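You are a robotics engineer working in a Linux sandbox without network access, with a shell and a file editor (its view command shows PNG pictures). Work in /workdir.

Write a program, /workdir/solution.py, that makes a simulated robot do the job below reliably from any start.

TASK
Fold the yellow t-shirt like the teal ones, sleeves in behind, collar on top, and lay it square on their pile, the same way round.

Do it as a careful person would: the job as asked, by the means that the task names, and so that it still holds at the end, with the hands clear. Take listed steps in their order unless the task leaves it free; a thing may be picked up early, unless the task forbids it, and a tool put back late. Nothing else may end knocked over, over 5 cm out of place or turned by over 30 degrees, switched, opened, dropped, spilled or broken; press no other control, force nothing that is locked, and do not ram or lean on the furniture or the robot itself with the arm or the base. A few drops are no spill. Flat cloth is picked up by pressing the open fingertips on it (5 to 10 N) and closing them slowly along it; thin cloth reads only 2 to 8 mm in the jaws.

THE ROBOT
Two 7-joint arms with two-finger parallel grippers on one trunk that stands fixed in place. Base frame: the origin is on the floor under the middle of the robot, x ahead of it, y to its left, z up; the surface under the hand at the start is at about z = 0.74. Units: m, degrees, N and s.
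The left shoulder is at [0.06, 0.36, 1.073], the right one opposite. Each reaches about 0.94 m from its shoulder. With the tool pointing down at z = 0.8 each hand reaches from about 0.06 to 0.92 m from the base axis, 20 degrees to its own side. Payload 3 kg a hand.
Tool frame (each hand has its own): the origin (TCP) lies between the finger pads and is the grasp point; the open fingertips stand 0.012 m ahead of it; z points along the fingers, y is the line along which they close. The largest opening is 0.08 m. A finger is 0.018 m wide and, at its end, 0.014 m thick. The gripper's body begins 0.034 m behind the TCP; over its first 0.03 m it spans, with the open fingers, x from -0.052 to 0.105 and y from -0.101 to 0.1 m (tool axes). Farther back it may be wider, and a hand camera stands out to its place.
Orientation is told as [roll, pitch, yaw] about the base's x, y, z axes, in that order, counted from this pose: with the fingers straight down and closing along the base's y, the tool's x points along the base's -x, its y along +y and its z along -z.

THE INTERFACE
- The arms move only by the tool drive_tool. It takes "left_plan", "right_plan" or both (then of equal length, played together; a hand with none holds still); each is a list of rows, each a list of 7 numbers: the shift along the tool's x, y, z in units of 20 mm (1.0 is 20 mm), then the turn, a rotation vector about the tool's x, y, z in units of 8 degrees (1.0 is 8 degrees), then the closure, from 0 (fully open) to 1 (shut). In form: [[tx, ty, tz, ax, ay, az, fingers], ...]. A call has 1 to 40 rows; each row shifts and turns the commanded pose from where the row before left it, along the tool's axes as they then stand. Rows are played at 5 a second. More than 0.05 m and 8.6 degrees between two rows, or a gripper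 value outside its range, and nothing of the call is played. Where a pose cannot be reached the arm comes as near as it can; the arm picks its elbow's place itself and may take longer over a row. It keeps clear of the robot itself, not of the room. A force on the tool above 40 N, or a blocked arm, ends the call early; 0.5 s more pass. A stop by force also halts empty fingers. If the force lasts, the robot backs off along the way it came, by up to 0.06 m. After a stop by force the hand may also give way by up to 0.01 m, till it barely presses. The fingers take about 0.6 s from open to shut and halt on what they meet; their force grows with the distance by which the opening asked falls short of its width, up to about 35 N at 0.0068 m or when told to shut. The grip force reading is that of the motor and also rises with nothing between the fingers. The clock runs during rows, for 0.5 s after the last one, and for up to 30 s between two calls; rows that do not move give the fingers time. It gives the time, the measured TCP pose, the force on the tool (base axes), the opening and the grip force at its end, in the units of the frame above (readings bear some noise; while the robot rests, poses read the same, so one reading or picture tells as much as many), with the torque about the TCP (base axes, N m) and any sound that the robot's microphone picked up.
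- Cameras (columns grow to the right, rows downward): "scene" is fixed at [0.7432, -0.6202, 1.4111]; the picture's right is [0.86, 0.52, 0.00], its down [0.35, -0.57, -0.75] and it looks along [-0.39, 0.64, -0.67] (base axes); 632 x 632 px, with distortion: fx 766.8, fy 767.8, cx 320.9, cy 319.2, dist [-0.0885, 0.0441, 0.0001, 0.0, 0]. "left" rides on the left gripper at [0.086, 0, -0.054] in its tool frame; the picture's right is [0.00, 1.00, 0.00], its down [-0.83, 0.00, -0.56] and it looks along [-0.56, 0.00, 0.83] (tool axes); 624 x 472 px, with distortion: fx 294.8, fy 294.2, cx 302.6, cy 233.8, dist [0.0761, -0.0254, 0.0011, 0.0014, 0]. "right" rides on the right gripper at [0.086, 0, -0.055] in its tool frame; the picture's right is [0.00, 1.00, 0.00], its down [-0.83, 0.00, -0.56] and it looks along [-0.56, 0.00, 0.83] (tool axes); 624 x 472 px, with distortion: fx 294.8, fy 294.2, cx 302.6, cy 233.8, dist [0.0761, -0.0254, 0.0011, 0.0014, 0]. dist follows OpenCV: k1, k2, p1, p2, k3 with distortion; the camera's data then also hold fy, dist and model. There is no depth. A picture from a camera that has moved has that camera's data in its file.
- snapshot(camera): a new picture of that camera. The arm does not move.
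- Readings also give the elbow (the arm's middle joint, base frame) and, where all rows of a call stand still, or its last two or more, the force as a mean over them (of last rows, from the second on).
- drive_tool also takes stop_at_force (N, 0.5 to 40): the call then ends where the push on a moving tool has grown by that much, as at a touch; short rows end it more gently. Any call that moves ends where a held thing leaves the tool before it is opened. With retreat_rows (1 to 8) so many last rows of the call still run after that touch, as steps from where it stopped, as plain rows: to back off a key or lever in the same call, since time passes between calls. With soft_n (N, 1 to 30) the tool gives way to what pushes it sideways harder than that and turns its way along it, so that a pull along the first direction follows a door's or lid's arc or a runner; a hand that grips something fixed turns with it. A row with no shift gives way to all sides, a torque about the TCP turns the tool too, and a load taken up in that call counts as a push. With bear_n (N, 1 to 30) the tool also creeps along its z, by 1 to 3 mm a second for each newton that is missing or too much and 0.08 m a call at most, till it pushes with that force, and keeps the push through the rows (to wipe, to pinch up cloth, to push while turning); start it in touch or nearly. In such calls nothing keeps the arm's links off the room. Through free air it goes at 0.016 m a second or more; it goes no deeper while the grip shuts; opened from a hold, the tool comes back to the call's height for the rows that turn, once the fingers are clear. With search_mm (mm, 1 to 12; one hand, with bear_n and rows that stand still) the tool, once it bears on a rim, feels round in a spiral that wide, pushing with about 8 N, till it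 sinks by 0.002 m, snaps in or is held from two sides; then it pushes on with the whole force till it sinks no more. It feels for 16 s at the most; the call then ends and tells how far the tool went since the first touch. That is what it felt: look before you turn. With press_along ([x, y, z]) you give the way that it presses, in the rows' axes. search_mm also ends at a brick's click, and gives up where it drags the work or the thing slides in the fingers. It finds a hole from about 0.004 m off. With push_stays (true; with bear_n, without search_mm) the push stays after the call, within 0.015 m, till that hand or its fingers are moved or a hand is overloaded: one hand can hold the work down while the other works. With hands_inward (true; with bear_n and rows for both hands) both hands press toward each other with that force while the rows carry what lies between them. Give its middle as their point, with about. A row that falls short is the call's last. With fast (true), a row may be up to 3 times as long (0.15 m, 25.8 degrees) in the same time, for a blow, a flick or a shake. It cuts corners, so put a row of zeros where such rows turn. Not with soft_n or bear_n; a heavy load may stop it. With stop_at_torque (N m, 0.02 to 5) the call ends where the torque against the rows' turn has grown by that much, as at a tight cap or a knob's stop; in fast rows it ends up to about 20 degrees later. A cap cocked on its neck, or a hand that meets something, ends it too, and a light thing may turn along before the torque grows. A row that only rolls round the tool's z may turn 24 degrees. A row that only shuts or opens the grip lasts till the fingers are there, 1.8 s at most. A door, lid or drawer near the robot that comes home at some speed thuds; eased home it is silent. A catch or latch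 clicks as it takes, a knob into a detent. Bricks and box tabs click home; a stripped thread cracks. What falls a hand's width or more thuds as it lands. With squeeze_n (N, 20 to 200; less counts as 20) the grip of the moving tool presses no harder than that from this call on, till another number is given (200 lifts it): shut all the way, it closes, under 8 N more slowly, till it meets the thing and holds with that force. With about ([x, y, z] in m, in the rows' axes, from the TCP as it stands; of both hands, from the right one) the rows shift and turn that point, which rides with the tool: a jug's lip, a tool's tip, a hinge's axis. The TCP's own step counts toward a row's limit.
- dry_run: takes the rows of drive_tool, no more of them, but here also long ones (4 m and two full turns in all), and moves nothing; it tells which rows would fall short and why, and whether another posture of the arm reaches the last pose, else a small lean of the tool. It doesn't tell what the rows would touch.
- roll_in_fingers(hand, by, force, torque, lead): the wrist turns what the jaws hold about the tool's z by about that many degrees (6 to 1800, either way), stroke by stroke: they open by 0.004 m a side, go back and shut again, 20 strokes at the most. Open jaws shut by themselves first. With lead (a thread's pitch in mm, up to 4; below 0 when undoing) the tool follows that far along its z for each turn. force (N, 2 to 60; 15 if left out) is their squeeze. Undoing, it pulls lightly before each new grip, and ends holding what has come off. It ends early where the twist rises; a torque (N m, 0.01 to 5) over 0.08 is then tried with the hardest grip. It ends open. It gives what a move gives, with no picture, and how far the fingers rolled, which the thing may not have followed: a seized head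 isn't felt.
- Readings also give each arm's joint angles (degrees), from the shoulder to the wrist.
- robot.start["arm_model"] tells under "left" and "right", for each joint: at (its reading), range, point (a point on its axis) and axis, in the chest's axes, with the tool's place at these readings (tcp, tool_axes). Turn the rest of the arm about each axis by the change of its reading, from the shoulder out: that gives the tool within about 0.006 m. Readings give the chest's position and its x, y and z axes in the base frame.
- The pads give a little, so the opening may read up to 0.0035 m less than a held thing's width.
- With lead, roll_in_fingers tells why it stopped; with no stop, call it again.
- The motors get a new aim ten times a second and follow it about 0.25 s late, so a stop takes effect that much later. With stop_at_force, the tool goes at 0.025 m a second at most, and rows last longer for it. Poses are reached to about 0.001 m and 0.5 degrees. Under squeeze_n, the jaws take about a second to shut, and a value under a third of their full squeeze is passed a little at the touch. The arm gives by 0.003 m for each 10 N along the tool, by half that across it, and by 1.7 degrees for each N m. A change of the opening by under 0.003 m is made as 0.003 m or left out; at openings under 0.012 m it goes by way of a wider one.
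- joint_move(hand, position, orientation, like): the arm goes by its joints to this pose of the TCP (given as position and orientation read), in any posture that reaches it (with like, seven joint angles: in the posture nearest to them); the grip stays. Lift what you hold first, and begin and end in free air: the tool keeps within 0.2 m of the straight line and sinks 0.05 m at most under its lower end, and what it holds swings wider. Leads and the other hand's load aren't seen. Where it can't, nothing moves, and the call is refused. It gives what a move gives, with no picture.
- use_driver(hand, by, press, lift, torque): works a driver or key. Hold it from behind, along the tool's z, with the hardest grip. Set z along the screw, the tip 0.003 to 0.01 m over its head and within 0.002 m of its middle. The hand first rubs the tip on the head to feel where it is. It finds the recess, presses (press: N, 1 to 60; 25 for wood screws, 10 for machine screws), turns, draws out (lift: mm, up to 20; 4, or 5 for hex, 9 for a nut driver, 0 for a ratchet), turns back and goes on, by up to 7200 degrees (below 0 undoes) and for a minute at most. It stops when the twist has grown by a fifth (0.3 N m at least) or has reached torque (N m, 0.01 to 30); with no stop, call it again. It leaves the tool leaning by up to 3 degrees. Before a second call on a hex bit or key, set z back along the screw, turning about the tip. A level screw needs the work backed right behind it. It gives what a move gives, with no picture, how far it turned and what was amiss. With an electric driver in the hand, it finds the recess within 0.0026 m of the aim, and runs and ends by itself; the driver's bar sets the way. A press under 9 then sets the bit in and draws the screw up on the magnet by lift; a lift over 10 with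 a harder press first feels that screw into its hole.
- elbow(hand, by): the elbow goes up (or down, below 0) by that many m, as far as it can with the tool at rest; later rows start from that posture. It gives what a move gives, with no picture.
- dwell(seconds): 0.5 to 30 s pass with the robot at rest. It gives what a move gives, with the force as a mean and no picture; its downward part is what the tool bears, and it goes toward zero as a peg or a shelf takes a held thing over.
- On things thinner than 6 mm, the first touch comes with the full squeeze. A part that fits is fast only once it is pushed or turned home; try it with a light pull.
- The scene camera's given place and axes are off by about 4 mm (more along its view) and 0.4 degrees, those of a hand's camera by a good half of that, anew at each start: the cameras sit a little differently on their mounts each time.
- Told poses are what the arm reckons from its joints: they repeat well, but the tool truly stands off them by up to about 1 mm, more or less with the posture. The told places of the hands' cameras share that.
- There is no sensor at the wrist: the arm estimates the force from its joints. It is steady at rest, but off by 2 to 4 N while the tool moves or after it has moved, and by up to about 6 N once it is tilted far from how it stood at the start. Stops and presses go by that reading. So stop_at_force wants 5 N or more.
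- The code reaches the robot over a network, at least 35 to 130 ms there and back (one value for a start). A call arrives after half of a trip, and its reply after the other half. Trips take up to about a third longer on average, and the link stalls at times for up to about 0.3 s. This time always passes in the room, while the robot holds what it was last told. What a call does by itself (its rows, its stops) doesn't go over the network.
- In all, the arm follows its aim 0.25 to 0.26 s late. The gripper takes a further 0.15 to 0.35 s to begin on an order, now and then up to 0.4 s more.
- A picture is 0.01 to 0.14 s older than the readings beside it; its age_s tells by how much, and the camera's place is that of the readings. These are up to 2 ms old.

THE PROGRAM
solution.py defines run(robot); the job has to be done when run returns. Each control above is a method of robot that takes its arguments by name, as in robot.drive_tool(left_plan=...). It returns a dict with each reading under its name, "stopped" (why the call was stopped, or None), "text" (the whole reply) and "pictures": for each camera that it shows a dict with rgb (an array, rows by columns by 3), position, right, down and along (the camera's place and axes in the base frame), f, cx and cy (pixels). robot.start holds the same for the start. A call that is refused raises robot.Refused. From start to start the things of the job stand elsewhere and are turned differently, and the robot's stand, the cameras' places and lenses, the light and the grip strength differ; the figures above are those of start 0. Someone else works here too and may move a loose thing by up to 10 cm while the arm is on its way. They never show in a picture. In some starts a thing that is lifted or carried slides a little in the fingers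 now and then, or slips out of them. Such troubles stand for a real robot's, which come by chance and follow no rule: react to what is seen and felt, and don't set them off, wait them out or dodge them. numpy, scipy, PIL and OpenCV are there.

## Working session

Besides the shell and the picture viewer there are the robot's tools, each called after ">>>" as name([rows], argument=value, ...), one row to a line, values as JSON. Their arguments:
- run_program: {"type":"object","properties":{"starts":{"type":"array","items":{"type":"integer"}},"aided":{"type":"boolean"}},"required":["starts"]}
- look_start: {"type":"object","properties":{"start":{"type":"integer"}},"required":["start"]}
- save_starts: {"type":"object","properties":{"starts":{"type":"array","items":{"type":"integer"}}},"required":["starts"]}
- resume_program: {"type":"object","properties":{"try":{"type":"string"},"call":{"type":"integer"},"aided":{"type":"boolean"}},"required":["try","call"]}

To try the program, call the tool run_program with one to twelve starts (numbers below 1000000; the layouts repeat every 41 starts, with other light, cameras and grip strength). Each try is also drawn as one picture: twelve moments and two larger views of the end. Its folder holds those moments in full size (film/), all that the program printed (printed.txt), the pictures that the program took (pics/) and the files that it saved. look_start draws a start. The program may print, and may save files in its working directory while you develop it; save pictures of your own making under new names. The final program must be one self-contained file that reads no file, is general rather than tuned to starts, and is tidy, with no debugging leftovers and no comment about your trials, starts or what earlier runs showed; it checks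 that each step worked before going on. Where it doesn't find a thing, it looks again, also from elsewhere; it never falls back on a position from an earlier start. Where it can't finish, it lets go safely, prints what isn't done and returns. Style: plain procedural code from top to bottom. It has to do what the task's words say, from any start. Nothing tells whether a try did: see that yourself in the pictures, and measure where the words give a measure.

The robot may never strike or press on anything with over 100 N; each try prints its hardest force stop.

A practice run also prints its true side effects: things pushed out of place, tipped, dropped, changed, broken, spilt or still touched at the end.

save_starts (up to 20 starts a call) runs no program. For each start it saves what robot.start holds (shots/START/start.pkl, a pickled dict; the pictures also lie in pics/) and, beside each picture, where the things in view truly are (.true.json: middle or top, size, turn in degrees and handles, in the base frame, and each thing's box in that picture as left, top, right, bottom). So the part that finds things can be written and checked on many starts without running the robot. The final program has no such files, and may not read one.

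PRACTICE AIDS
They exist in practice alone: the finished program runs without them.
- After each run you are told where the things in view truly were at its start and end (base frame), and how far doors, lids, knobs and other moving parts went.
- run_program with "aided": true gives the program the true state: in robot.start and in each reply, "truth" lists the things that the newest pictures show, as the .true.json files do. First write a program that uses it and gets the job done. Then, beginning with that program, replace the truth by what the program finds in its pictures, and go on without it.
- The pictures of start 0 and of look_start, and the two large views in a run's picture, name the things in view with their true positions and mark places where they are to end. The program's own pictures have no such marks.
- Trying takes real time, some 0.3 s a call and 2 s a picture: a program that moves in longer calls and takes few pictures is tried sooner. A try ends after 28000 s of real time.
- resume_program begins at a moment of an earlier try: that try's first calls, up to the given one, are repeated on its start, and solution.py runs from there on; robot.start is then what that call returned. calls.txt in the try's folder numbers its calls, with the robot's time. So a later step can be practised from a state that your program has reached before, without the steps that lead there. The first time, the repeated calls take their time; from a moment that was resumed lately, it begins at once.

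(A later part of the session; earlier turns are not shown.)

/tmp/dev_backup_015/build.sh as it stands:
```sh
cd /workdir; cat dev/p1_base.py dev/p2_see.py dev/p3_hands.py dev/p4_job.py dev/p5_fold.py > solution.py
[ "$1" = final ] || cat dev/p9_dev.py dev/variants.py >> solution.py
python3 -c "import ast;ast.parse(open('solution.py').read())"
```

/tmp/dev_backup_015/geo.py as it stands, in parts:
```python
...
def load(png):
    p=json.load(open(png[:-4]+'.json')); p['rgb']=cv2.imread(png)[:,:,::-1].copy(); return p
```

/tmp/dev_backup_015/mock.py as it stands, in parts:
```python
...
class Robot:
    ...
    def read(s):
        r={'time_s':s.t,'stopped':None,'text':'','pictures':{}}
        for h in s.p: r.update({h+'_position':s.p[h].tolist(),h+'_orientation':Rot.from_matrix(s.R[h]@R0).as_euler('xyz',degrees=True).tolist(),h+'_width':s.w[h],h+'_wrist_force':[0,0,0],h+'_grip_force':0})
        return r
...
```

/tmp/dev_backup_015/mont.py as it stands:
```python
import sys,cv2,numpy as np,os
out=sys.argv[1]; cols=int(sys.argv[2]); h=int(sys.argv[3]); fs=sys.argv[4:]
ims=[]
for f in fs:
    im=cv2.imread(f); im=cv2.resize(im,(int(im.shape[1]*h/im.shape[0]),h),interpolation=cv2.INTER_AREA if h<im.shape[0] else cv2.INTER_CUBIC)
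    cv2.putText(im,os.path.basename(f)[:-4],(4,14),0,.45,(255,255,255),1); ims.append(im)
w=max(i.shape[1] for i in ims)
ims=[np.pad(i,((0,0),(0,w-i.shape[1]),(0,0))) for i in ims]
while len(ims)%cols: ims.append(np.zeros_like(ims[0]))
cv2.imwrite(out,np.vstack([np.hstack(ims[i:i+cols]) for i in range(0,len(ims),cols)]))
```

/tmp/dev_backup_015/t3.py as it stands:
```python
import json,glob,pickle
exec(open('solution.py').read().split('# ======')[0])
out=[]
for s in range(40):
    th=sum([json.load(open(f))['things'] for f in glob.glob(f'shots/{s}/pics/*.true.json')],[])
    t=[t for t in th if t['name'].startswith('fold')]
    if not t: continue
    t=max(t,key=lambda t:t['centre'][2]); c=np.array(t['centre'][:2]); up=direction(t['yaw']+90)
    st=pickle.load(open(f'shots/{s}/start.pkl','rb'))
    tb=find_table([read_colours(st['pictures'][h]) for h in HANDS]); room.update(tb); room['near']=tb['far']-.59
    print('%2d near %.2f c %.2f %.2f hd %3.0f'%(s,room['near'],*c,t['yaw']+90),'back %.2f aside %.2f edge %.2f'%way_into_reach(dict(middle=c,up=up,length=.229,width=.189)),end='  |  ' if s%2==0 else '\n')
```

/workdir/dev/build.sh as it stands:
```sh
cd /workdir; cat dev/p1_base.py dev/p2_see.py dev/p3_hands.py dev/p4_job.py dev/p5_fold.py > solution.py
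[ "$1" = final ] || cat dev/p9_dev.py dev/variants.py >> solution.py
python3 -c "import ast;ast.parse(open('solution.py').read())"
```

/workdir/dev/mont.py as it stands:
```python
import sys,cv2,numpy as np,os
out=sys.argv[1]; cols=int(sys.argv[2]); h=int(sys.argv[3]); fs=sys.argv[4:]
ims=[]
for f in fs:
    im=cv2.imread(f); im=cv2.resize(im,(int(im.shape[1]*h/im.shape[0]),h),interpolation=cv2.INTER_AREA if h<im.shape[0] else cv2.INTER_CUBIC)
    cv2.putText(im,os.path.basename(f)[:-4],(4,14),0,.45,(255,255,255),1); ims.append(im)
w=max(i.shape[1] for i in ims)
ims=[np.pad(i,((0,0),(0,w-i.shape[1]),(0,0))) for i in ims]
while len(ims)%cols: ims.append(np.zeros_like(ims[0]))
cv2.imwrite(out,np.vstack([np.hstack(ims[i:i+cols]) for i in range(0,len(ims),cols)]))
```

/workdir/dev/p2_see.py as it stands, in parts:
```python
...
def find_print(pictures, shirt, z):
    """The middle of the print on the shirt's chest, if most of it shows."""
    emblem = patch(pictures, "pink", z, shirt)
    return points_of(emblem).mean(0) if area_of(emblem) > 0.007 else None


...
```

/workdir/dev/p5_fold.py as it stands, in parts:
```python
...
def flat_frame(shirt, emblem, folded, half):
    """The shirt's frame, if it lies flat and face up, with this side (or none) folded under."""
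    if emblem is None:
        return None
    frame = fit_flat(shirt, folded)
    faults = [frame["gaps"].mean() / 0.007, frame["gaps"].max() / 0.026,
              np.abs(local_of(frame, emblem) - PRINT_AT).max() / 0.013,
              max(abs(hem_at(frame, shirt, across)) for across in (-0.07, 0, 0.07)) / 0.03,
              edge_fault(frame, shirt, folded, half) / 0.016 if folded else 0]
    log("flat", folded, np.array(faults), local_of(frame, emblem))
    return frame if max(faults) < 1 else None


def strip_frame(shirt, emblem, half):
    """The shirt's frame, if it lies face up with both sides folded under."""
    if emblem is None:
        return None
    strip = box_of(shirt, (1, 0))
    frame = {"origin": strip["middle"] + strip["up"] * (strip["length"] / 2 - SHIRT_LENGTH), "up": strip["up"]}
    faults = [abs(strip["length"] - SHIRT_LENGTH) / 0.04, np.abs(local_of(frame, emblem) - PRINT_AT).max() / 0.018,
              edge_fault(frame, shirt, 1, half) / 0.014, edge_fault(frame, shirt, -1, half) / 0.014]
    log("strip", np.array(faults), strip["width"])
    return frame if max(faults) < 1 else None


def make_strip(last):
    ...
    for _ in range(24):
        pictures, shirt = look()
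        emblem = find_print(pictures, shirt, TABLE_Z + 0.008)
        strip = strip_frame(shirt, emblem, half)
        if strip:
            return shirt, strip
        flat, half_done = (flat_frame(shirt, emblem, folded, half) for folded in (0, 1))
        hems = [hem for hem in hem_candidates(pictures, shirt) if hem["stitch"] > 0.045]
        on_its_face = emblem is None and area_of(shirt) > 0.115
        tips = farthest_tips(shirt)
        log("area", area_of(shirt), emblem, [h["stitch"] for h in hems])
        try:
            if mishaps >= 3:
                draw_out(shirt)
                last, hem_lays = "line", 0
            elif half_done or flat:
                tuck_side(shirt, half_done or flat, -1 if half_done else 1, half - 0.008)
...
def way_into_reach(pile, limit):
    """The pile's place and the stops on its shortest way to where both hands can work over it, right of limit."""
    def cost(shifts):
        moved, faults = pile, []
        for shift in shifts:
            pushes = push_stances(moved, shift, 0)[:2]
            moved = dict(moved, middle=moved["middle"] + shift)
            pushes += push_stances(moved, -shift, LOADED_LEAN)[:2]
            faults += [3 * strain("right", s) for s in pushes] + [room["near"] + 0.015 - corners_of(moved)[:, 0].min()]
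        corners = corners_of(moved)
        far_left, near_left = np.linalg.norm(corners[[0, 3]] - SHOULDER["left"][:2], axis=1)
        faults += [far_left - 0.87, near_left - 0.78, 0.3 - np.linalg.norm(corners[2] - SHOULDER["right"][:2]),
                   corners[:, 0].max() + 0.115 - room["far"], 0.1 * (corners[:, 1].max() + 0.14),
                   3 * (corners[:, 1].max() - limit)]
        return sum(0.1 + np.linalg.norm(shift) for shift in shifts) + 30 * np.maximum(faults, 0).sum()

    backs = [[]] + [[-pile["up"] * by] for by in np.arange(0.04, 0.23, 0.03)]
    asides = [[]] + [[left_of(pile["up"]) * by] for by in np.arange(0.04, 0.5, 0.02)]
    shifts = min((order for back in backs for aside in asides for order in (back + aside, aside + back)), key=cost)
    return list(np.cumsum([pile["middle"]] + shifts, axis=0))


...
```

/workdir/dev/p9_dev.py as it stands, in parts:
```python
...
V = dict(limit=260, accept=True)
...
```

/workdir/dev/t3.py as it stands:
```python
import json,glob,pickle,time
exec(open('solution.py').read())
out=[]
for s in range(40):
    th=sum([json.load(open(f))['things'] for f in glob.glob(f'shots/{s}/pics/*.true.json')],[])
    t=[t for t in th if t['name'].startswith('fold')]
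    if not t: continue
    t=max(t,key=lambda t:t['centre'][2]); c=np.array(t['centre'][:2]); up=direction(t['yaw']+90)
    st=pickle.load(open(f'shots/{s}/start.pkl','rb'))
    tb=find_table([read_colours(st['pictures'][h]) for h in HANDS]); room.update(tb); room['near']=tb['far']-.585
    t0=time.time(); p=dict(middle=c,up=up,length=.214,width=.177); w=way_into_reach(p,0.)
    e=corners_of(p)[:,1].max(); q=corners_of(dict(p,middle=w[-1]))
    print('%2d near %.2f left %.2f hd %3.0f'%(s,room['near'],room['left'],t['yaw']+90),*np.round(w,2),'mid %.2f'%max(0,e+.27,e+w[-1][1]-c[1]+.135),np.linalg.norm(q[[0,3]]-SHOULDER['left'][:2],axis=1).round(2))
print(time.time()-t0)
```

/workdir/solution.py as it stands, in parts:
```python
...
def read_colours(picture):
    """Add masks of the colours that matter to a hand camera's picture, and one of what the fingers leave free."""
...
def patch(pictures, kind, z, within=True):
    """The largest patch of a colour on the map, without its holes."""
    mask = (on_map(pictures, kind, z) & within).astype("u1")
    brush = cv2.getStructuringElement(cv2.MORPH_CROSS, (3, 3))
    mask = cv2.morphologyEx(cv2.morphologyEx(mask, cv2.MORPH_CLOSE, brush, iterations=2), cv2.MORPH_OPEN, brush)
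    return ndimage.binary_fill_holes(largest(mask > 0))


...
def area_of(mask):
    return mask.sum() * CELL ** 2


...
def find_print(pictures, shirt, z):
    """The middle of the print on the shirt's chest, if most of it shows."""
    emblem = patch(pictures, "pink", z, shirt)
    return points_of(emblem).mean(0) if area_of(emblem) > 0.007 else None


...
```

```bash
cd /workdir && sed -i 's/for by in np.arange(0.04, 0.23, 0.03)\]/for by in (-0.12, -0.06, *np.arange(0.04, 0.23, 0.03))]/' dev/p5_fold.py && sh dev/build.sh && python3 dev/t3.py | grep -E "^(26|23| 5| 6| 0|15) "; cat > dev/t5.py <<'E'
import pickle,sys,glob
exec(open('/workdir/solution.py').read())
log=lambda *a:print('   ',*a)
half=float(sys.argv[1])
for f in sys.argv[2:]:
    P=[read_colours(p) for p in pickle.load(open(f,'rb'))[0]]
    shirt=patch(P,'shirt',.746); e=find_print(P,shirt,.748)
    print(f,round(area_of(shirt),3),round(area_of(patch(P,'pink',.748,shirt)),4))
    strip_frame(shirt,e,half); flat_frame(shirt,e,0,half); flat_frame(shirt,e,1,half)
E
python3 dev/t5.py .102 runs/013_start10/l0[012].pkl runs/009_start{4,11,2}/l03.pkl runs/009_start{4,11}/l02.pkl
```

```text
 0 near 0.34 left 0.32 hd  27 [ 0.7 -0.6] [ 0.57 -0.35] mid 0.00 [0.81 0.78]
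 5 near 0.25 left 0.32 hd  -2 [ 0.45 -0.63] [ 0.46 -0.43] mid 0.00 [0.87 0.76]
 6 near 0.34 left 0.47 hd  22 [ 0.54 -0.44] [ 0.51 -0.38] mid 0.00 [0.81 0.77]
15 near 0.39 left 0.48 hd  33 [ 0.62 -0.48] [ 0.54 -0.35] mid 0.00 [0.78 0.77]
23 near 0.35 left 0.32 hd  21 [ 0.53 -0.55] [ 0.58 -0.53] [ 0.53 -0.38] mid 0.00 [0.82 0.77]
26 near 0.25 left 0.32 hd  34 [ 0.44 -0.52] [ 0.49 -0.48] [ 0.42 -0.38] mid 0.00 [0.73 0.76]
runs/013_start10/l00.pkl 0.133 0.0085
    strip [0.154 0.479 6.684 5.322] 0.3061382900644079
    flat 0 [0.246 0.264 0.499 0.086 0.   ] [0.257 0.006]
    flat 1 [0.174 0.285 0.457 0.117 5.803] [0.257 0.006]
runs/013_start10/l01.pkl 0.112 0.0094
    strip [0.007 2.417 3.062 3.046] 0.28373411770734247
    flat 0 [1.607 1.706 4.378 0.828 0.   ] [0.254 0.057]
    flat 1 [0.171 0.287 0.231 0.244 0.295] [0.259 0.001]
runs/013_start10/l02.pkl 0.088 0.0095
    strip [0.009 0.275 0.263 0.692] 0.2036583993182476
    flat 0 [3.106 2.356 0.247 0.149 0.   ] [0.262 0.003]
    flat 1 [0.87  0.705 2.363 6.482 3.249] [ 0.265 -0.031]
runs/009_start4/l03.pkl 0.116 0.0
runs/009_start11/l03.pkl 0.135 0.0
runs/009_start2/l03.pkl 0.111 0.0
runs/009_start4/l02.pkl 0.074 0.0
runs/009_start11/l02.pkl 0.079 0.0
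```

```bash
cd /workdir && sed -i 's/area_of(emblem) > 0.007/area_of(emblem) > 0.006/' dev/p2_see.py && sed -i 's/on_its_face = emblem is None and area_of(shirt) > 0.115/on_its_face = area_of(shirt) > 0.1 and area_of(patch(pictures, "pink", TABLE_Z, shirt)) < 0.001/' dev/p5_fold.py && sh dev/build.sh && python3 dev/mock.py 11 006_start11/{survey,l0,l1,l2} 013_start10/{l00,l01,l02,l02} 2>&1 | cut -c1-150 | grep -vE "^[0-9.]+     " | head -40
```

```text
Not done: the shirt would not lie flat with its sleeves folded in
4.3 LOOK 0 []
4.3 area 0.0348 None []
4.3 == draw_out
20.8 LOOK 1 []
20.8 area 0.039 None []
20.8 == stretch
36.5 LOOK 2 []
36.5 area 0.0774 None [0.089258194]
36.5 == lay_by_hem
57.2 LOOK 3 []
57.2 strip [0.154 0.479 7.505 6.144] 0.3061
57.2 flat 0 [0.246 0.264 0.499 0.086 0.   ] [0.257 0.006]
57.2 flat 1 [0.174 0.285 0.457 0.117 6.522] [0.257 0.006]
57.2 area 0.133 [0.653 0.085] [0.11545348]
57.2 == tuck_side
72.0 LOOK 4 []
72.0 strip [0.007 2.417 3.883 3.867] 0.2837
72.0 flat 0 [1.607 1.706 4.378 0.828 0.   ] [0.254 0.057]
72.0 flat 1 [0.171 0.287 0.231 0.244 0.922] [0.259 0.001]
72.0 area 0.1123 [0.657 0.098] [0.119596004]
72.0 == tuck_side
86.6 LOOK 5 []
86.6 strip [0.009 0.275 1.084 1.513] 0.2037
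86.6 flat 0 [3.106 2.356 0.247 0.149 0.   ] [0.262 0.003]
86.6 flat 1 [0.87  0.705 2.363 6.482 2.53 ] [ 0.265 -0.031]
86.6 area 0.0875 [0.66  0.084] []
86.6 == draw_out
104.7 LOOK 6 []
104.7 strip [0.009 0.275 1.084 1.513] 0.2037
104.7 flat 0 [3.106 2.356 0.247 0.149 0.   ] [0.262 0.003]
104.7 flat 1 [0.87  0.705 2.363 6.482 2.53 ] [ 0.265 -0.031]
104.7 area 0.0875 [0.66  0.084] []
104.7 == stretch
104.7 trouble the cloth lies out of the right hand's reach
104.7 == set_down
107.4 LOOK 7 []
107.4 strip [0.009 0.275 1.084 1.513] 0.2037
107.4 flat 0 [3.106 2.356 0.247 0.149 0.   ] [0.262 0.003]
107.4 flat 1 [0.87  0.705 2.363 6.482 2.53 ] [ 0.265 -0.031]
```

```bash
cd /workdir && python3 - <<'E'
p=open('dev/p5_fold.py').read()
p=p.replace('''strip["width"])
    return frame if max(faults) < 1 else None''','''strip["width"])
    return frame if max(faults) < V["slack"] else None''').replace("/ 0.016 if folded else 0]",'/ 0.016 / V["slack"] if folded else 0]')
open('dev/p5_fold.py','w').write(p)
E
echo 'V.update(slack=1.6, limit=230)' > dev/variants.py; sh dev/build.sh && python3 dev/mock.py 11 006_start11/{survey,l0,l1,l2} 013_start10/{l00,l01,l02,l02} 2>&1 | cut -c1-150 | tail -12
```

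```text
116.3 == push_pile
118.0     6 fast r [ 0.481 -0.534  0.826] [69.  0.  0.] w80.0 F[0 0 0] 
118.9     2 stop_at_force r [ 0.481 -0.534  0.756] [69.  0.  0.] w80.0 F[0 0 0] 
121.6     11 r [ 0.547 -0.356  0.756] [69.  0.  0.] w80.0 F[0 0 0] 
122.9     4 r [ 0.535 -0.389  0.856] [69.  0.  0.] w80.0 F[0 0 0] 
124.6     6 fast l [0.38 0.5  1.12] [ 0.  0. -0.] w80.0 F[0 0 0] r [ 0.644 -0.282  1.02 ] [-21. -17.   6.] w80.0 F[0 0 0] 
125.7     3 fast l [0.38 0.5  1.12] [ 0.  0. -0.] w80.0 F[0 0 0] r [ 0.588 -0.432  1.02 ] [-21. -17.   6.] w80.0 F[0 0 0] 
125.7 == set_down
126.4     1 l [0.38  0.5   1.128] [ 0.  0. -0.] w80.0 F[0 0 0] r [ 0.591 -0.433  1.028] [-21. -17.   6.] w80.0 F[0 0 0] 
127.5     3 l [0.38  0.5   1.178] [ 0.  0. -0.] w55.0 F[0 0 0] r [ 0.605 -0.438  1.075] [-21. -17.   6.] w55.0 F[0 0 0] 
127.5 END {'limit': 230, 'accept': True, 'slack': 1.6}
 6.743365526199341
```

>>> run_program(starts=[0,1,2,5,10,12,16,19,26,27,28,39], aided=true)

```text
start 0: the program ran to its end; ended at 230 s after 139 calls; force stops 3, the hardest at 40 N; side effects: none; picture: runs/016_start0/film.png
truly, at the start (base frame, m): yellow t-shirt middle [0.632, -0.176, 0.766], its own corners (two of the hem, then the upper outer ends) [[0.649, -0.185, 0.741], [0.623, -0.123, 0.741], [0.606, -0.084, 0.745], [0.688, -0.257, 0.741]], the middle of its top edge [0.647, -0.061, 0.741], 24% lying open; folded t-shirt middle [0.696, -0.6, 0.771], turned -63.0 degrees; folded t-shirt middle [0.703, -0.595, 0.75], turned -65.0 degrees
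truly, at the end (base frame, m): yellow t-shirt middle [0.577, 0.019, 0.745], its own corners (two of the hem, then the upper outer ends) [[0.377, -0.114, 0.754], [0.383, 0.117, 0.746], [0.66, 0.232, 0.741], [0.7, -0.189, 0.743]], the middle of its top edge [0.777, 0.021, 0.742], 90% lying open
LIMIT

start 1: the program ran to its end; ended at 231 s after 179 calls; force stops 11, the hardest at 40 N; side effects: none; picture: runs/016_start1/film.png
truly, at the start (base frame, m): yellow t-shirt middle [0.674, 0.009, 0.766], its own corners (two of the hem, then the upper outer ends) [[0.691, 0.002, 0.741], [0.661, 0.061, 0.741], [0.642, 0.099, 0.745], [0.735, -0.068, 0.741]], the middle of its top edge [0.682, 0.124, 0.741], 24% lying open; folded t-shirt middle [0.685, -0.34, 0.771], turned -89.0 degrees; folded t-shirt middle [0.695, -0.337, 0.75], turned -92.0 degrees
truly, at the end (base frame, m): yellow t-shirt middle [0.552, 0.014, 0.751], its own corners (two of the hem, then the upper outer ends) [[0.494, 0.253, 0.75], [0.44, 0.201, 0.741], [0.552, -0.049, 0.741], [0.719, -0.025, 0.75]], the middle of its top edge [0.524, -0.15, 0.776], 43% lying open
LIMIT

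start 2: the program ran to its end; ended at 234 s after 146 calls; force stops 2, the hardest at 40 N; side effects: none; picture: runs/016_start2/film.png
truly, at the start (base frame, m): yellow t-shirt middle [0.578, -0.135, 0.766], its own corners (two of the hem, then the upper outer ends) [[0.597, -0.136, 0.741], [0.547, -0.092, 0.741], [0.515, -0.064, 0.745], [0.664, -0.185, 0.741]], the middle of its top edge [0.542, -0.026, 0.741], 24% lying open; folded t-shirt middle [0.591, -0.584, 0.771], turned -99.0 degrees; folded t-shirt middle [0.601, -0.588, 0.75], turned -101.0 degrees
truly, at the end (base frame, m): yellow t-shirt middle [0.431, 0.02, 0.751], its own corners (two of the hem, then the upper outer ends) [[0.422, -0.157, 0.773], [0.379, -0.231, 0.742], [0.621, 0.003, 0.743], [0.48, 0.179, 0.752]], the middle of its top edge [0.457, 0.207, 0.742], 49% lying open
LIMIT

start 5: the program ran to its end; ended at 231 s after 129 calls; force stops 0; side effects: child tee is still touched; picture: runs/016_start5/film.png
truly, at the start (base frame, m): yellow t-shirt middle [0.516, -0.199, 0.766], its own corners (two of the hem, then the upper outer ends) [[0.531, -0.211, 0.741], [0.514, -0.146, 0.741], [0.503, -0.105, 0.745], [0.558, -0.288, 0.741]], the middle of its top edge [0.547, -0.089, 0.741], 24% lying open; folded t-shirt middle [0.452, -0.627, 0.771], turned -92.0 degrees; folded t-shirt middle [0.462, -0.626, 0.75], turned -94.0 degrees
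truly, at the end (base frame, m): yellow t-shirt middle [0.437, 0.008, 0.748], its own corners (two of the hem, then the upper outer ends) [[0.386, 0.244, 0.742], [0.537, 0.187, 0.742], [0.607, -0.119, 0.747], [0.466, -0.056, 0.742]], the middle of its top edge [0.361, -0.188, 0.745], 59% lying open; folded t-shirt middle [0.452, -0.627, 0.771], turned -92.0 degrees; folded t-shirt middle [0.462, -0.626, 0.75], turned -94.0 degrees
LIMIT

start 10: the program ran to its end; ended at 232 s after 132 calls; force stops 0; side effects: child tee is still touched; picture: runs/016_start10/film.png
truly, at the start (base frame, m): yellow t-shirt middle [0.688, 0.064, 0.766], its own corners (two of the hem, then the upper outer ends) [[0.706, 0.058, 0.741], [0.669, 0.114, 0.741], [0.646, 0.149, 0.745], [0.758, -0.007, 0.741]], the middle of its top edge [0.682, 0.178, 0.741], 24% lying open; folded t-shirt middle [0.742, -0.311, 0.771], turned -74.0 degrees; folded t-shirt middle [0.752, -0.3, 0.75], turned -76.0 degrees
truly, at the end (base frame, m): yellow t-shirt middle [0.566, 0.066, 0.749], its own corners (two of the hem, then the upper outer ends) [[0.459, 0.304, 0.768], [0.675, 0.103, 0.755], [0.457, -0.153, 0.785], [0.757, 0.176, 0.744]], the middle of its top edge [0.646, -0.063, 0.742], 56% lying open; folded t-shirt middle [0.742, -0.311, 0.771], turned -74.0 degrees; folded t-shirt middle [0.752, -0.3, 0.75], turned -76.0 degrees
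LIMIT

start 12: the program ran to its end; ended at 236 s after 139 calls; force stops 3, the hardest at 40 N; side effects: child tee is still touched; picture: runs/016_start12/film.png
truly, at the start (base frame, m): yellow t-shirt middle [0.746, -0.176, 0.766], its own corners (two of the hem, then the upper outer ends) [[0.765, -0.18, 0.741], [0.723, -0.127, 0.741], [0.697, -0.094, 0.745], [0.822, -0.24, 0.741]], the middle of its top edge [0.731, -0.062, 0.741], 24% lying open; folded t-shirt middle [0.672, -0.52, 0.771], turned -72.0 degrees; folded t-shirt middle [0.681, -0.509, 0.75], turned -75.0 degrees
truly, at the end (base frame, m): yellow t-shirt middle [0.586, -0.028, 0.754], its own corners (two of the hem, then the upper outer ends) [[0.582, -0.309, 0.751], [0.516, -0.019, 0.771], [0.612, 0.126, 0.741], [0.556, -0.047, 0.741]], the middle of its top edge [0.543, 0.131, 0.743], 29% lying open
LIMIT

start 16: the program ran to its end; ended at 232 s after 188 calls; force stops 11, the hardest at 40 N; side effects: none; picture: runs/016_start16/film.png
truly, at the start (base frame, m): yellow t-shirt middle [0.485, 0.008, 0.766], its own corners (two of the hem, then the upper outer ends) [[0.499, -0.006, 0.741], [0.491, 0.061, 0.741], [0.485, 0.103, 0.745], [0.516, -0.086, 0.741]], the middle of its top edge [0.531, 0.113, 0.741], 24% lying open; folded t-shirt middle [0.575, -0.344, 0.771], turned -79.0 degrees; folded t-shirt middle [0.586, -0.332, 0.75], turned -81.0 degrees
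truly, at the end (base frame, m): yellow t-shirt middle [0.402, -0.005, 0.75], its own corners (two of the hem, then the upper outer ends) [[0.358, 0.225, 0.744], [0.292, 0.177, 0.73], [0.417, -0.012, 0.741], [0.586, -0.031, 0.752]], the middle of its top edge [0.394, -0.139, 0.784], 46% lying open; folded t-shirt middle [0.575, -0.344, 0.771], turned -79.0 degrees
LIMIT

start 19: the program ran to its end; ended at 232 s after 129 calls; force stops 0; side effects: child tee is still touched; picture: runs/016_start19/film.png
truly, at the start (base frame, m): yellow t-shirt middle [0.584, -0.199, 0.766], its own corners (two of the hem, then the upper outer ends) [[0.602, -0.203, 0.741], [0.56, -0.151, 0.741], [0.533, -0.118, 0.745], [0.66, -0.262, 0.741]], the middle of its top edge [0.567, -0.085, 0.741], 24% lying open; folded t-shirt middle [0.545, -0.658, 0.771], turned -117.0 degrees; folded t-shirt middle [0.553, -0.654, 0.75], turned -120.0 degrees
truly, at the end (base frame, m): yellow t-shirt middle [0.619, 0.028, 0.997], its own corners (two of the hem, then the upper outer ends) [[0.67, -0.135, 0.842], [0.616, -0.215, 1.091], [0.614, 0.105, 1.046], [0.658, 0.184, 0.888]], the middle of its top edge [0.628, 0.196, 1.053], 24% lying open
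LIMIT

start 26: the program ran to its end; ended at 231 s after 207 calls; force stops 15, the hardest at 40 N; side effects: none; picture: runs/016_start26/film.png
truly, at the start (base frame, m): yellow t-shirt middle [0.574, -0.169, 0.766], its own corners (two of the hem, then the upper outer ends) [[0.593, -0.173, 0.741], [0.551, -0.12, 0.741], [0.525, -0.088, 0.745], [0.65, -0.233, 0.741]], the middle of its top edge [0.559, -0.055, 0.741], 24% lying open; folded t-shirt middle [0.439, -0.517, 0.771], turned -56.0 degrees; folded t-shirt middle [0.444, -0.512, 0.75], turned -59.0 degrees
truly, at the end (base frame, m): yellow t-shirt middle [0.577, -0.166, 0.764], its own corners (two of the hem, then the upper outer ends) [[0.593, -0.173, 0.741], [0.55, -0.12, 0.741], [0.523, -0.086, 0.746], [0.65, -0.233, 0.741]], the middle of its top edge [0.561, -0.038, 0.745], 25% lying open
LIMIT

start 27: the program ran to its end; ended at 230 s after 149 calls; force stops 3, the hardest at 40 N; side effects: none; picture: runs/016_start27/film.png
truly, at the start (base frame, m): yellow t-shirt middle [0.677, -0.015, 0.766], its own corners (two of the hem, then the upper outer ends) [[0.692, -0.027, 0.741], [0.675, 0.038, 0.741], [0.663, 0.079, 0.745], [0.721, -0.104, 0.741]], the middle of its top edge [0.707, 0.096, 0.741], 24% lying open; folded t-shirt middle [0.724, -0.351, 0.771], turned -111.0 degrees; folded t-shirt middle [0.734, -0.348, 0.75], turned -113.0 degrees
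truly, at the end (base frame, m): yellow t-shirt middle [0.567, 0.081, 0.753], its own corners (two of the hem, then the upper outer ends) [[0.638, 0.245, 0.742], [0.591, 0.141, 0.752], [0.593, -0.16, 0.753], [0.472, 0.267, 0.751]], the middle of its top edge [0.63, 0.076, 0.76], 38% lying open
LIMIT

start 28: the program ran to its end; ended at 206 s after 128 calls; force stops 1, the hardest at 40 N; side effects: tee pile was pushed out of place; picture: runs/016_start28/film.png
truly, at the start (base frame, m): yellow t-shirt middle [0.709, -0.185, 0.766], its own corners (two of the hem, then the upper outer ends) [[0.728, -0.184, 0.741], [0.673, -0.146, 0.741], [0.639, -0.122, 0.745], [0.8, -0.226, 0.741]], the middle of its top edge [0.662, -0.08, 0.741], 24% lying open; folded t-shirt middle [0.585, -0.573, 0.771], turned -116.0 degrees; folded t-shirt middle [0.594, -0.569, 0.75], turned -118.0 degrees
truly, at the end (base frame, m): yellow t-shirt middle [0.569, -0.283, 0.794], its own corners (two of the hem, then the upper outer ends) [[0.68, -0.254, 0.79], [0.618, -0.385, 0.794], [0.64, -0.284, 0.794], [0.617, -0.275, 0.803]], the middle of its top edge [0.676, -0.315, 0.783], 31% lying open; folded t-shirt middle [0.569, -0.283, 0.771], turned -110.0 degrees; folded t-shirt middle [0.574, -0.29, 0.75], turned -111.0 degrees
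Not done: stopped in row 5 (right hand): the force on the tool passed its limit at 40 N (the readings are from after the stop); the commanded pose is now the measured one

start 39: the program ran to its end; ended at 231 s after 141 calls; force stops 2, the hardest at 40 N; side effects: child tee is still touched; picture: runs/016_start39/film.png
truly, at the start (base frame, m): yellow t-shirt middle [0.709, -0.059, 0.766], its own corners (two of the hem, then the upper outer ends) [[0.725, -0.069, 0.741], [0.703, -0.006, 0.741], [0.69, 0.034, 0.745], [0.758, -0.145, 0.741]], the middle of its top edge [0.733, 0.053, 0.741], 24% lying open; folded t-shirt middle [0.798, -0.442, 0.771], turned -78.0 degrees; folded t-shirt middle [0.809, -0.43, 0.75], turned -80.0 degrees
truly, at the end (base frame, m): yellow t-shirt middle [0.591, -0.004, 0.756], its own corners (two of the hem, then the upper outer ends) [[0.61, 0.207, 0.742], [0.577, 0.165, 0.749], [0.538, -0.01, 0.746], [0.562, 0.084, 0.78]], the middle of its top edge [0.552, -0.145, 0.745], 30% lying open; folded t-shirt middle [0.809, -0.43, 0.75], turned -80.0 degrees; folded t-shirt middle [0.798, -0.442, 0.771], turned -78.0 degrees
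LIMIT
```

```bash
cd /workdir; grep -hE "passed its limit" runs/016_start*/log.txt | grep -v trouble | sed 's/: the force on.*//' | cut -c1-190 | awk 'NR%3==1'; sed -n 1,22p runs/016_start26/log.txt | cut -c1-170; grep -h trouble runs/016_start*/log.txt | grep -v "40 N" | cut -c1-200
```

```text
96.4     17 bear_n l [0.497 0.109 0.756] [-102.   -0.    0.] w19.0 F[ 1. -1.  2.] r [ 0.432 -0.252  0.752] [49. -0. -0.] w18.5 F[-0. -0.  2.] stopped in row 10 (right hand)
73.0     18 bear_n l [0.51  0.228 0.752] [-79.   0.   0.] w40.3 F[0. 1. 0.] stopped in row 7 (left hand)
118.9     18 bear_n l [0.499 0.227 0.752] [-65.  -0.   0.] w30.4 F[-1. -0.  2.] stopped in row 9 (left hand)
167.7     18 bear_n l [0.499 0.228 0.752] [-65.  -0.   0.] w19.6 F[ 1. -0.  0.] stopped in row 11 (left hand)
211.2     18 bear_n l [0.497 0.229 0.752] [-64.  -0.  -0.] w45.1 F[-1. -1. -0.] stopped in row 4 (left hand)
199.7     17 bear_n l [0.623 0.145 0.756] [-121.    0.   -0.] w28.6 F[0. 1. 3.] r [ 0.582 -0.286  0.752] [90. -0.  0.] w30.2 F[ 1.  3. -1.] stopped in row 8 (right hand)
83.5     18 bear_n l [0.366 0.205 0.753] [-84.   0.   0.] w29.8 F[ 0. -1.  1.] stopped in row 9 (left hand)
128.4     18 bear_n l [0.361 0.204 0.752] [-86.   0.   0.] w40.0 F[-2. -0.  0.] stopped in row 7 (left hand)
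173.6     18 bear_n l [0.361 0.205 0.753] [-83.   0.   0.] w44.8 F[-0.  0. -1.] stopped in row 5 (left hand)
218.5     18 bear_n l [0.36  0.204 0.752] [-80.   0.   0.] w40.0 F[-2. -1.  1.] stopped in row 7 (left hand)
20.3     18 bear_n l [ 0.527 -0.057  0.752] [-54.   0.   0.] w4.7 F[ 1. -0.  1.] stopped in row 15 (left hand)
63.1     18 bear_n l [ 0.53  -0.053  0.752] [-44.   0.   0.] w40.0 F[-1. -2.  1.] stopped in row 7 (left hand)
106.2     18 bear_n l [ 0.532 -0.049  0.752] [-39.  -0.   0.] w38.0 F[-1. -1.  0.] stopped in row 8 (left hand)
151.6     18 bear_n l [ 0.534 -0.048  0.752] [-37.   0.   0.] w34.5 F[-0. -2.  1.] stopped in row 9 (left hand)
196.1     18 bear_n l [ 0.536 -0.045  0.752] [-40.  -0.   0.] w40.0 F[-1. -1.  2.] stopped in row 7 (left hand)
195.7     17 bear_n l [0.472 0.252 0.752] [-50.   0.   0.] w32.0 F[1. 2. 1.] r [ 0.589 -0.168  0.752] [92. -0.  0.] w34.9 F[-0.  1.  2.] stopped in row 7 (left hand)
203.1     11 r [ 0.455 -0.244  0.759] [-20.  18.  -7.] w80.0 F[-2.  0. -2.] stopped in row 5 (right hand)
2.5     5 fast l [0.36  0.149 1.15 ] [ -0. -15.  -0.] w80.0 F[-2.  1.  1.] r [ 0.4   -0.421  1.15 ] [0. 0. 0.] w80.0 F[-2. -0.  1.] 
5.9     6 fast l [0.379 0.5   1.12 ] [ 0. -0.  0.] w80.0 F[-0. -1.  0.] r [ 0.492 -0.475  1.021] [ 34. -15. -10.] w80.0 F[-2. -1.  0.] 
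9.2     6 fast l [0.381 0.17  1.171] [-0. -8.  0.] w80.0 F[ 0. -1. -0.] r [ 0.383 -0.17   1.17 ] [-0. -8.  0.] w80.0 F[-1. -1.  1.] 
9.2 LOOK 0 (0.813, 0.24)
9.2 area 0.0345 None []
9.2 == draw_out
11.3     4 fast r [ 0.38 -0.5   1.12] [ 0. -0.  0.] w80.0 F[-1.  0.  0.] 
13.4     7 fast l [ 0.525 -0.057  0.791] [-53.  -0.  -0.] w45.0 F[-0. -1.  1.] 
15.3     1 stop_at_force l [ 0.526 -0.056  0.76 ] [-54.  -0.  -0.] w45.0 F[-1.  0. -0.] 
20.3     18 bear_n l [ 0.527 -0.057  0.752] [-54.   0.   0.] w4.7 F[ 1. -0.  1.] stopped in row 15 (left hand): the force on the tool passed its limit at 40 N (the readin
20.3 trouble stopped in row 15 (left hand): the force on the tool passed its limit at 40 N (the readings are from after the stop); the commanded pose is now the measured 
20.3 == set_down
21.1     1 l [ 0.528 -0.056  0.759] [-54.   0.   0.] w4.7 F[-0. -0. -1.] r [ 0.381 -0.5    1.128] [ 0. -0. -0.] w80.0 F[-2. -1.  0.] 
23.8     3 l [ 0.528 -0.057  0.81 ] [-54.   0.   0.] w54.5 F[-1. -2. -0.] r [ 0.381 -0.5    1.179] [ 0. -0. -0.] w55.0 F[-0. -0.  0.] 
25.7     6 fast l [0.382 0.169 1.171] [ 0. -8. -0.] w79.5 F[-0. -3.  0.] r [ 0.382 -0.17   1.169] [-0. -8. -0.] w80.0 F[-2. -2.  1.] 
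25.7 LOOK 1 (0.812, 0.24)
25.7 area 0.0342 None []
25.7 == draw_out
28.0     4 fast r [ 0.38  -0.499  1.118] [0. 0. 1.] w80.0 F[-1. -0.  0.] 
30.0     7 fast l [ 0.526 -0.055  0.792] [-47.   0.   0.] w44.5 F[-0. -2.  2.] 
31.9     1 stop_at_force l [ 0.526 -0.055  0.759] [-47.   0.   0.] w44.5 F[0. 0. 0.] 
35.2     18 bear_n l [ 0.527 -0.055  0.752] [-47.   0.  -0.] w19.8 F[-0. -0.  1.] stopped in row 12 (left hand): the force on the tool passed its limit at 40 N (the readi
44.6 trouble stopped in row 10 (right hand): the held thing left the tool; the commanded pose is now the measured one
42.6 trouble stopped in row 12 (right hand): the held thing left the tool; the commanded pose is now the measured one
152.3 trouble stopped in row 13 (left hand): the held thing left the tool; the commanded pose is now the measured one
42.9 trouble stopped in row 11 (right hand): the held thing left the tool; the commanded pose is now the measured one
56.5 trouble stopped in row 11 (right hand): the held thing left the tool; the commanded pose is now the measured one
100.0 trouble the cloth lies out of the right hand's reach
104.9 trouble the cloth lies out of the right hand's reach
109.7 trouble the cloth lies out of the right hand's reach
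```

```bash
cd /workdir && python3 dev/stages.py 016 0,2,5,10,12,19,27,28,39 1:10 0.003 9
```

```text
(no output)
```

View /workdir/dev/o.png

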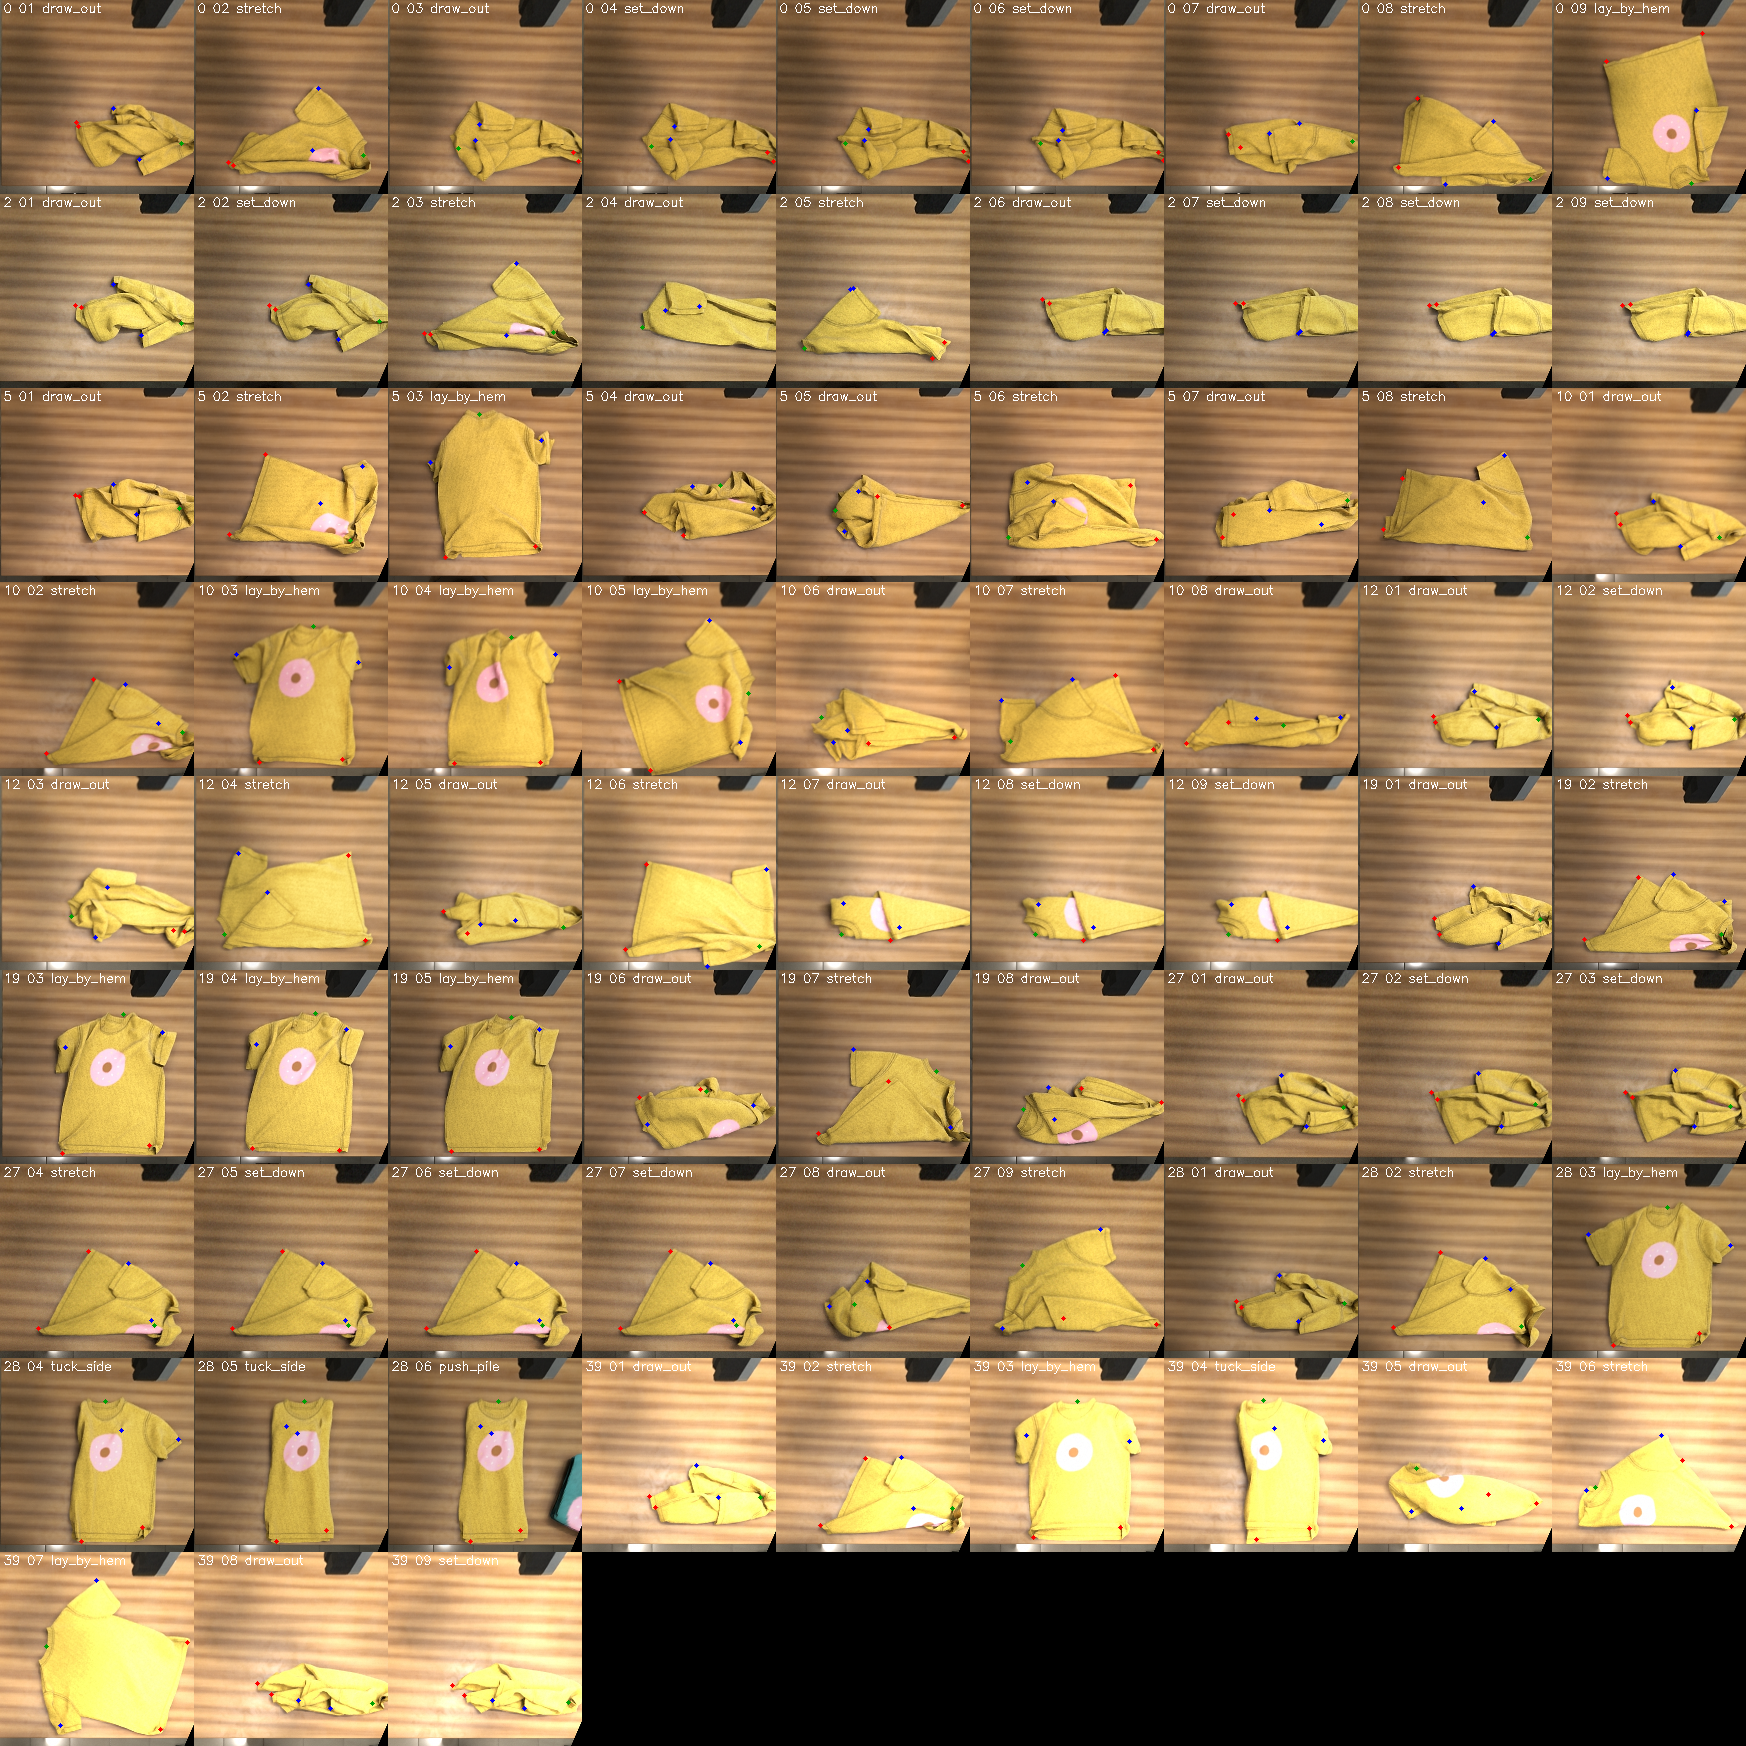

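```bash
cd /workdir && grep -E "flat|strip|packet|==|bear_n" runs/016_start28/log.txt | tail -28 | cut -c1-230; tail -9 runs/016_start28/log.txt | head -4| cut -c1-150; python3 dev/mont.py dev/o.png 3 470 $(ls runs/016_start28/pics/*scene.png | tail -1) $(ls runs/016_start28/pics/*right.png | tail -3) $(ls runs/016_start28/pics/*left.png | tail -1) runs/016_start28/film/11*
```

```text
8.9 == draw_out
25.4     18 bear_n l [ 0.635 -0.093  0.754] [-36.   0.  -0.] w5.3 F[ 0. -1.  8.] 
37.2 == stretch
45.3     17 bear_n l [0.533 0.087 0.755] [-118.    0.   -0.] w4.2 F[1. 0. 9.] r [ 0.536 -0.251  0.76 ] [75. -0.  0.] w7.9 F[-1. -1.  6.] 
58.6 == lay_by_hem
65.0     15 bear_n l [0.471 0.183 0.756] [14.  0. -0.] w5.2 F[-1.  0.  8.] r [0.658 0.069 0.755] [104.  -0.   0.] w4.3 F[ 3. -1.  7.] 
83.1 strip [0.045 0.206 9.699 8.134] 0.3058
83.1 flat 0 [0.501 0.44  0.829 0.182 0.   ] [0.26  0.011]
83.1 flat 1 [0.403 0.287 0.55  0.201 5.247] [0.258 0.007]
83.1 == tuck_side
98.8     18 bear_n l [0.805 0.062 0.756] [-4.  6. -0.] w3.7 F[-2.  2.  7.] r [0.433 0.089 0.755] [-4.  0.  0.] w5.3 F[-1. -0.  8.] 
109.1 strip [0.012 1.881 2.441 6.615] 0.2457
109.1 flat 0 [1.9   2.561 5.006 0.714 0.   ] [0.253 0.065]
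109.1 flat 1 [0.217 0.259 0.333 0.165 0.642] [ 0.265 -0.004]
109.1 == tuck_side
121.6     18 bear_n r [ 0.8   -0.075  0.756] [-1.  3. -0.] w5.3 F[-3. -1.  8.] l [ 0.431 -0.071  0.756] [-1.  0. -0.] w4.6 F[ 2. -1.  8.] 
136.4 strip [0.129 0.389 0.534 0.998] 0.175
139.0 == push_pile
152.7 == push_pile
165.7 strip [0.097 0.391 0.519 1.094] 0.175
165.7 == fold_onto_pile
179.6     20 bear_n l [0.62  0.074 0.757] [-92.   0.  -6.] w6.8 F[-0.  0.  8.] r [ 0.614 -0.064  0.757] [88.  0.  6.] w7.4 F[-1. -2.  8.] 
195.3 packet [0.3   0.991 0.71  0.79  0.156 0.   ] {'middle': array([ 0.558, -0.277]), 'up': array([ 0.945, -0.328]), 'length': 0.21737945730866104, 'width': 0.20337633601310906} [0.009 0.003] 1.1834
195.3 == push_pile
203.1 == set_down
195.3 packet [0.3   0.991 0.71  0.79  0.156 0.   ] {'middle': array([ 0.558, -0.277]), 'up': array([ 0.945, -0.328]), 'length': 0.21737945730866104, '
195.3 == push_pile
198.0     4 fast r [ 0.405 -0.223  0.828] [-20.  19.  -7.] w80.0 F[-1. -0. -0.] 
201.5     2 stop_at_force r [ 0.404 -0.222  0.758] [-20.  19.  -7.] w80.0 F[-1. -0. -0.] 
```

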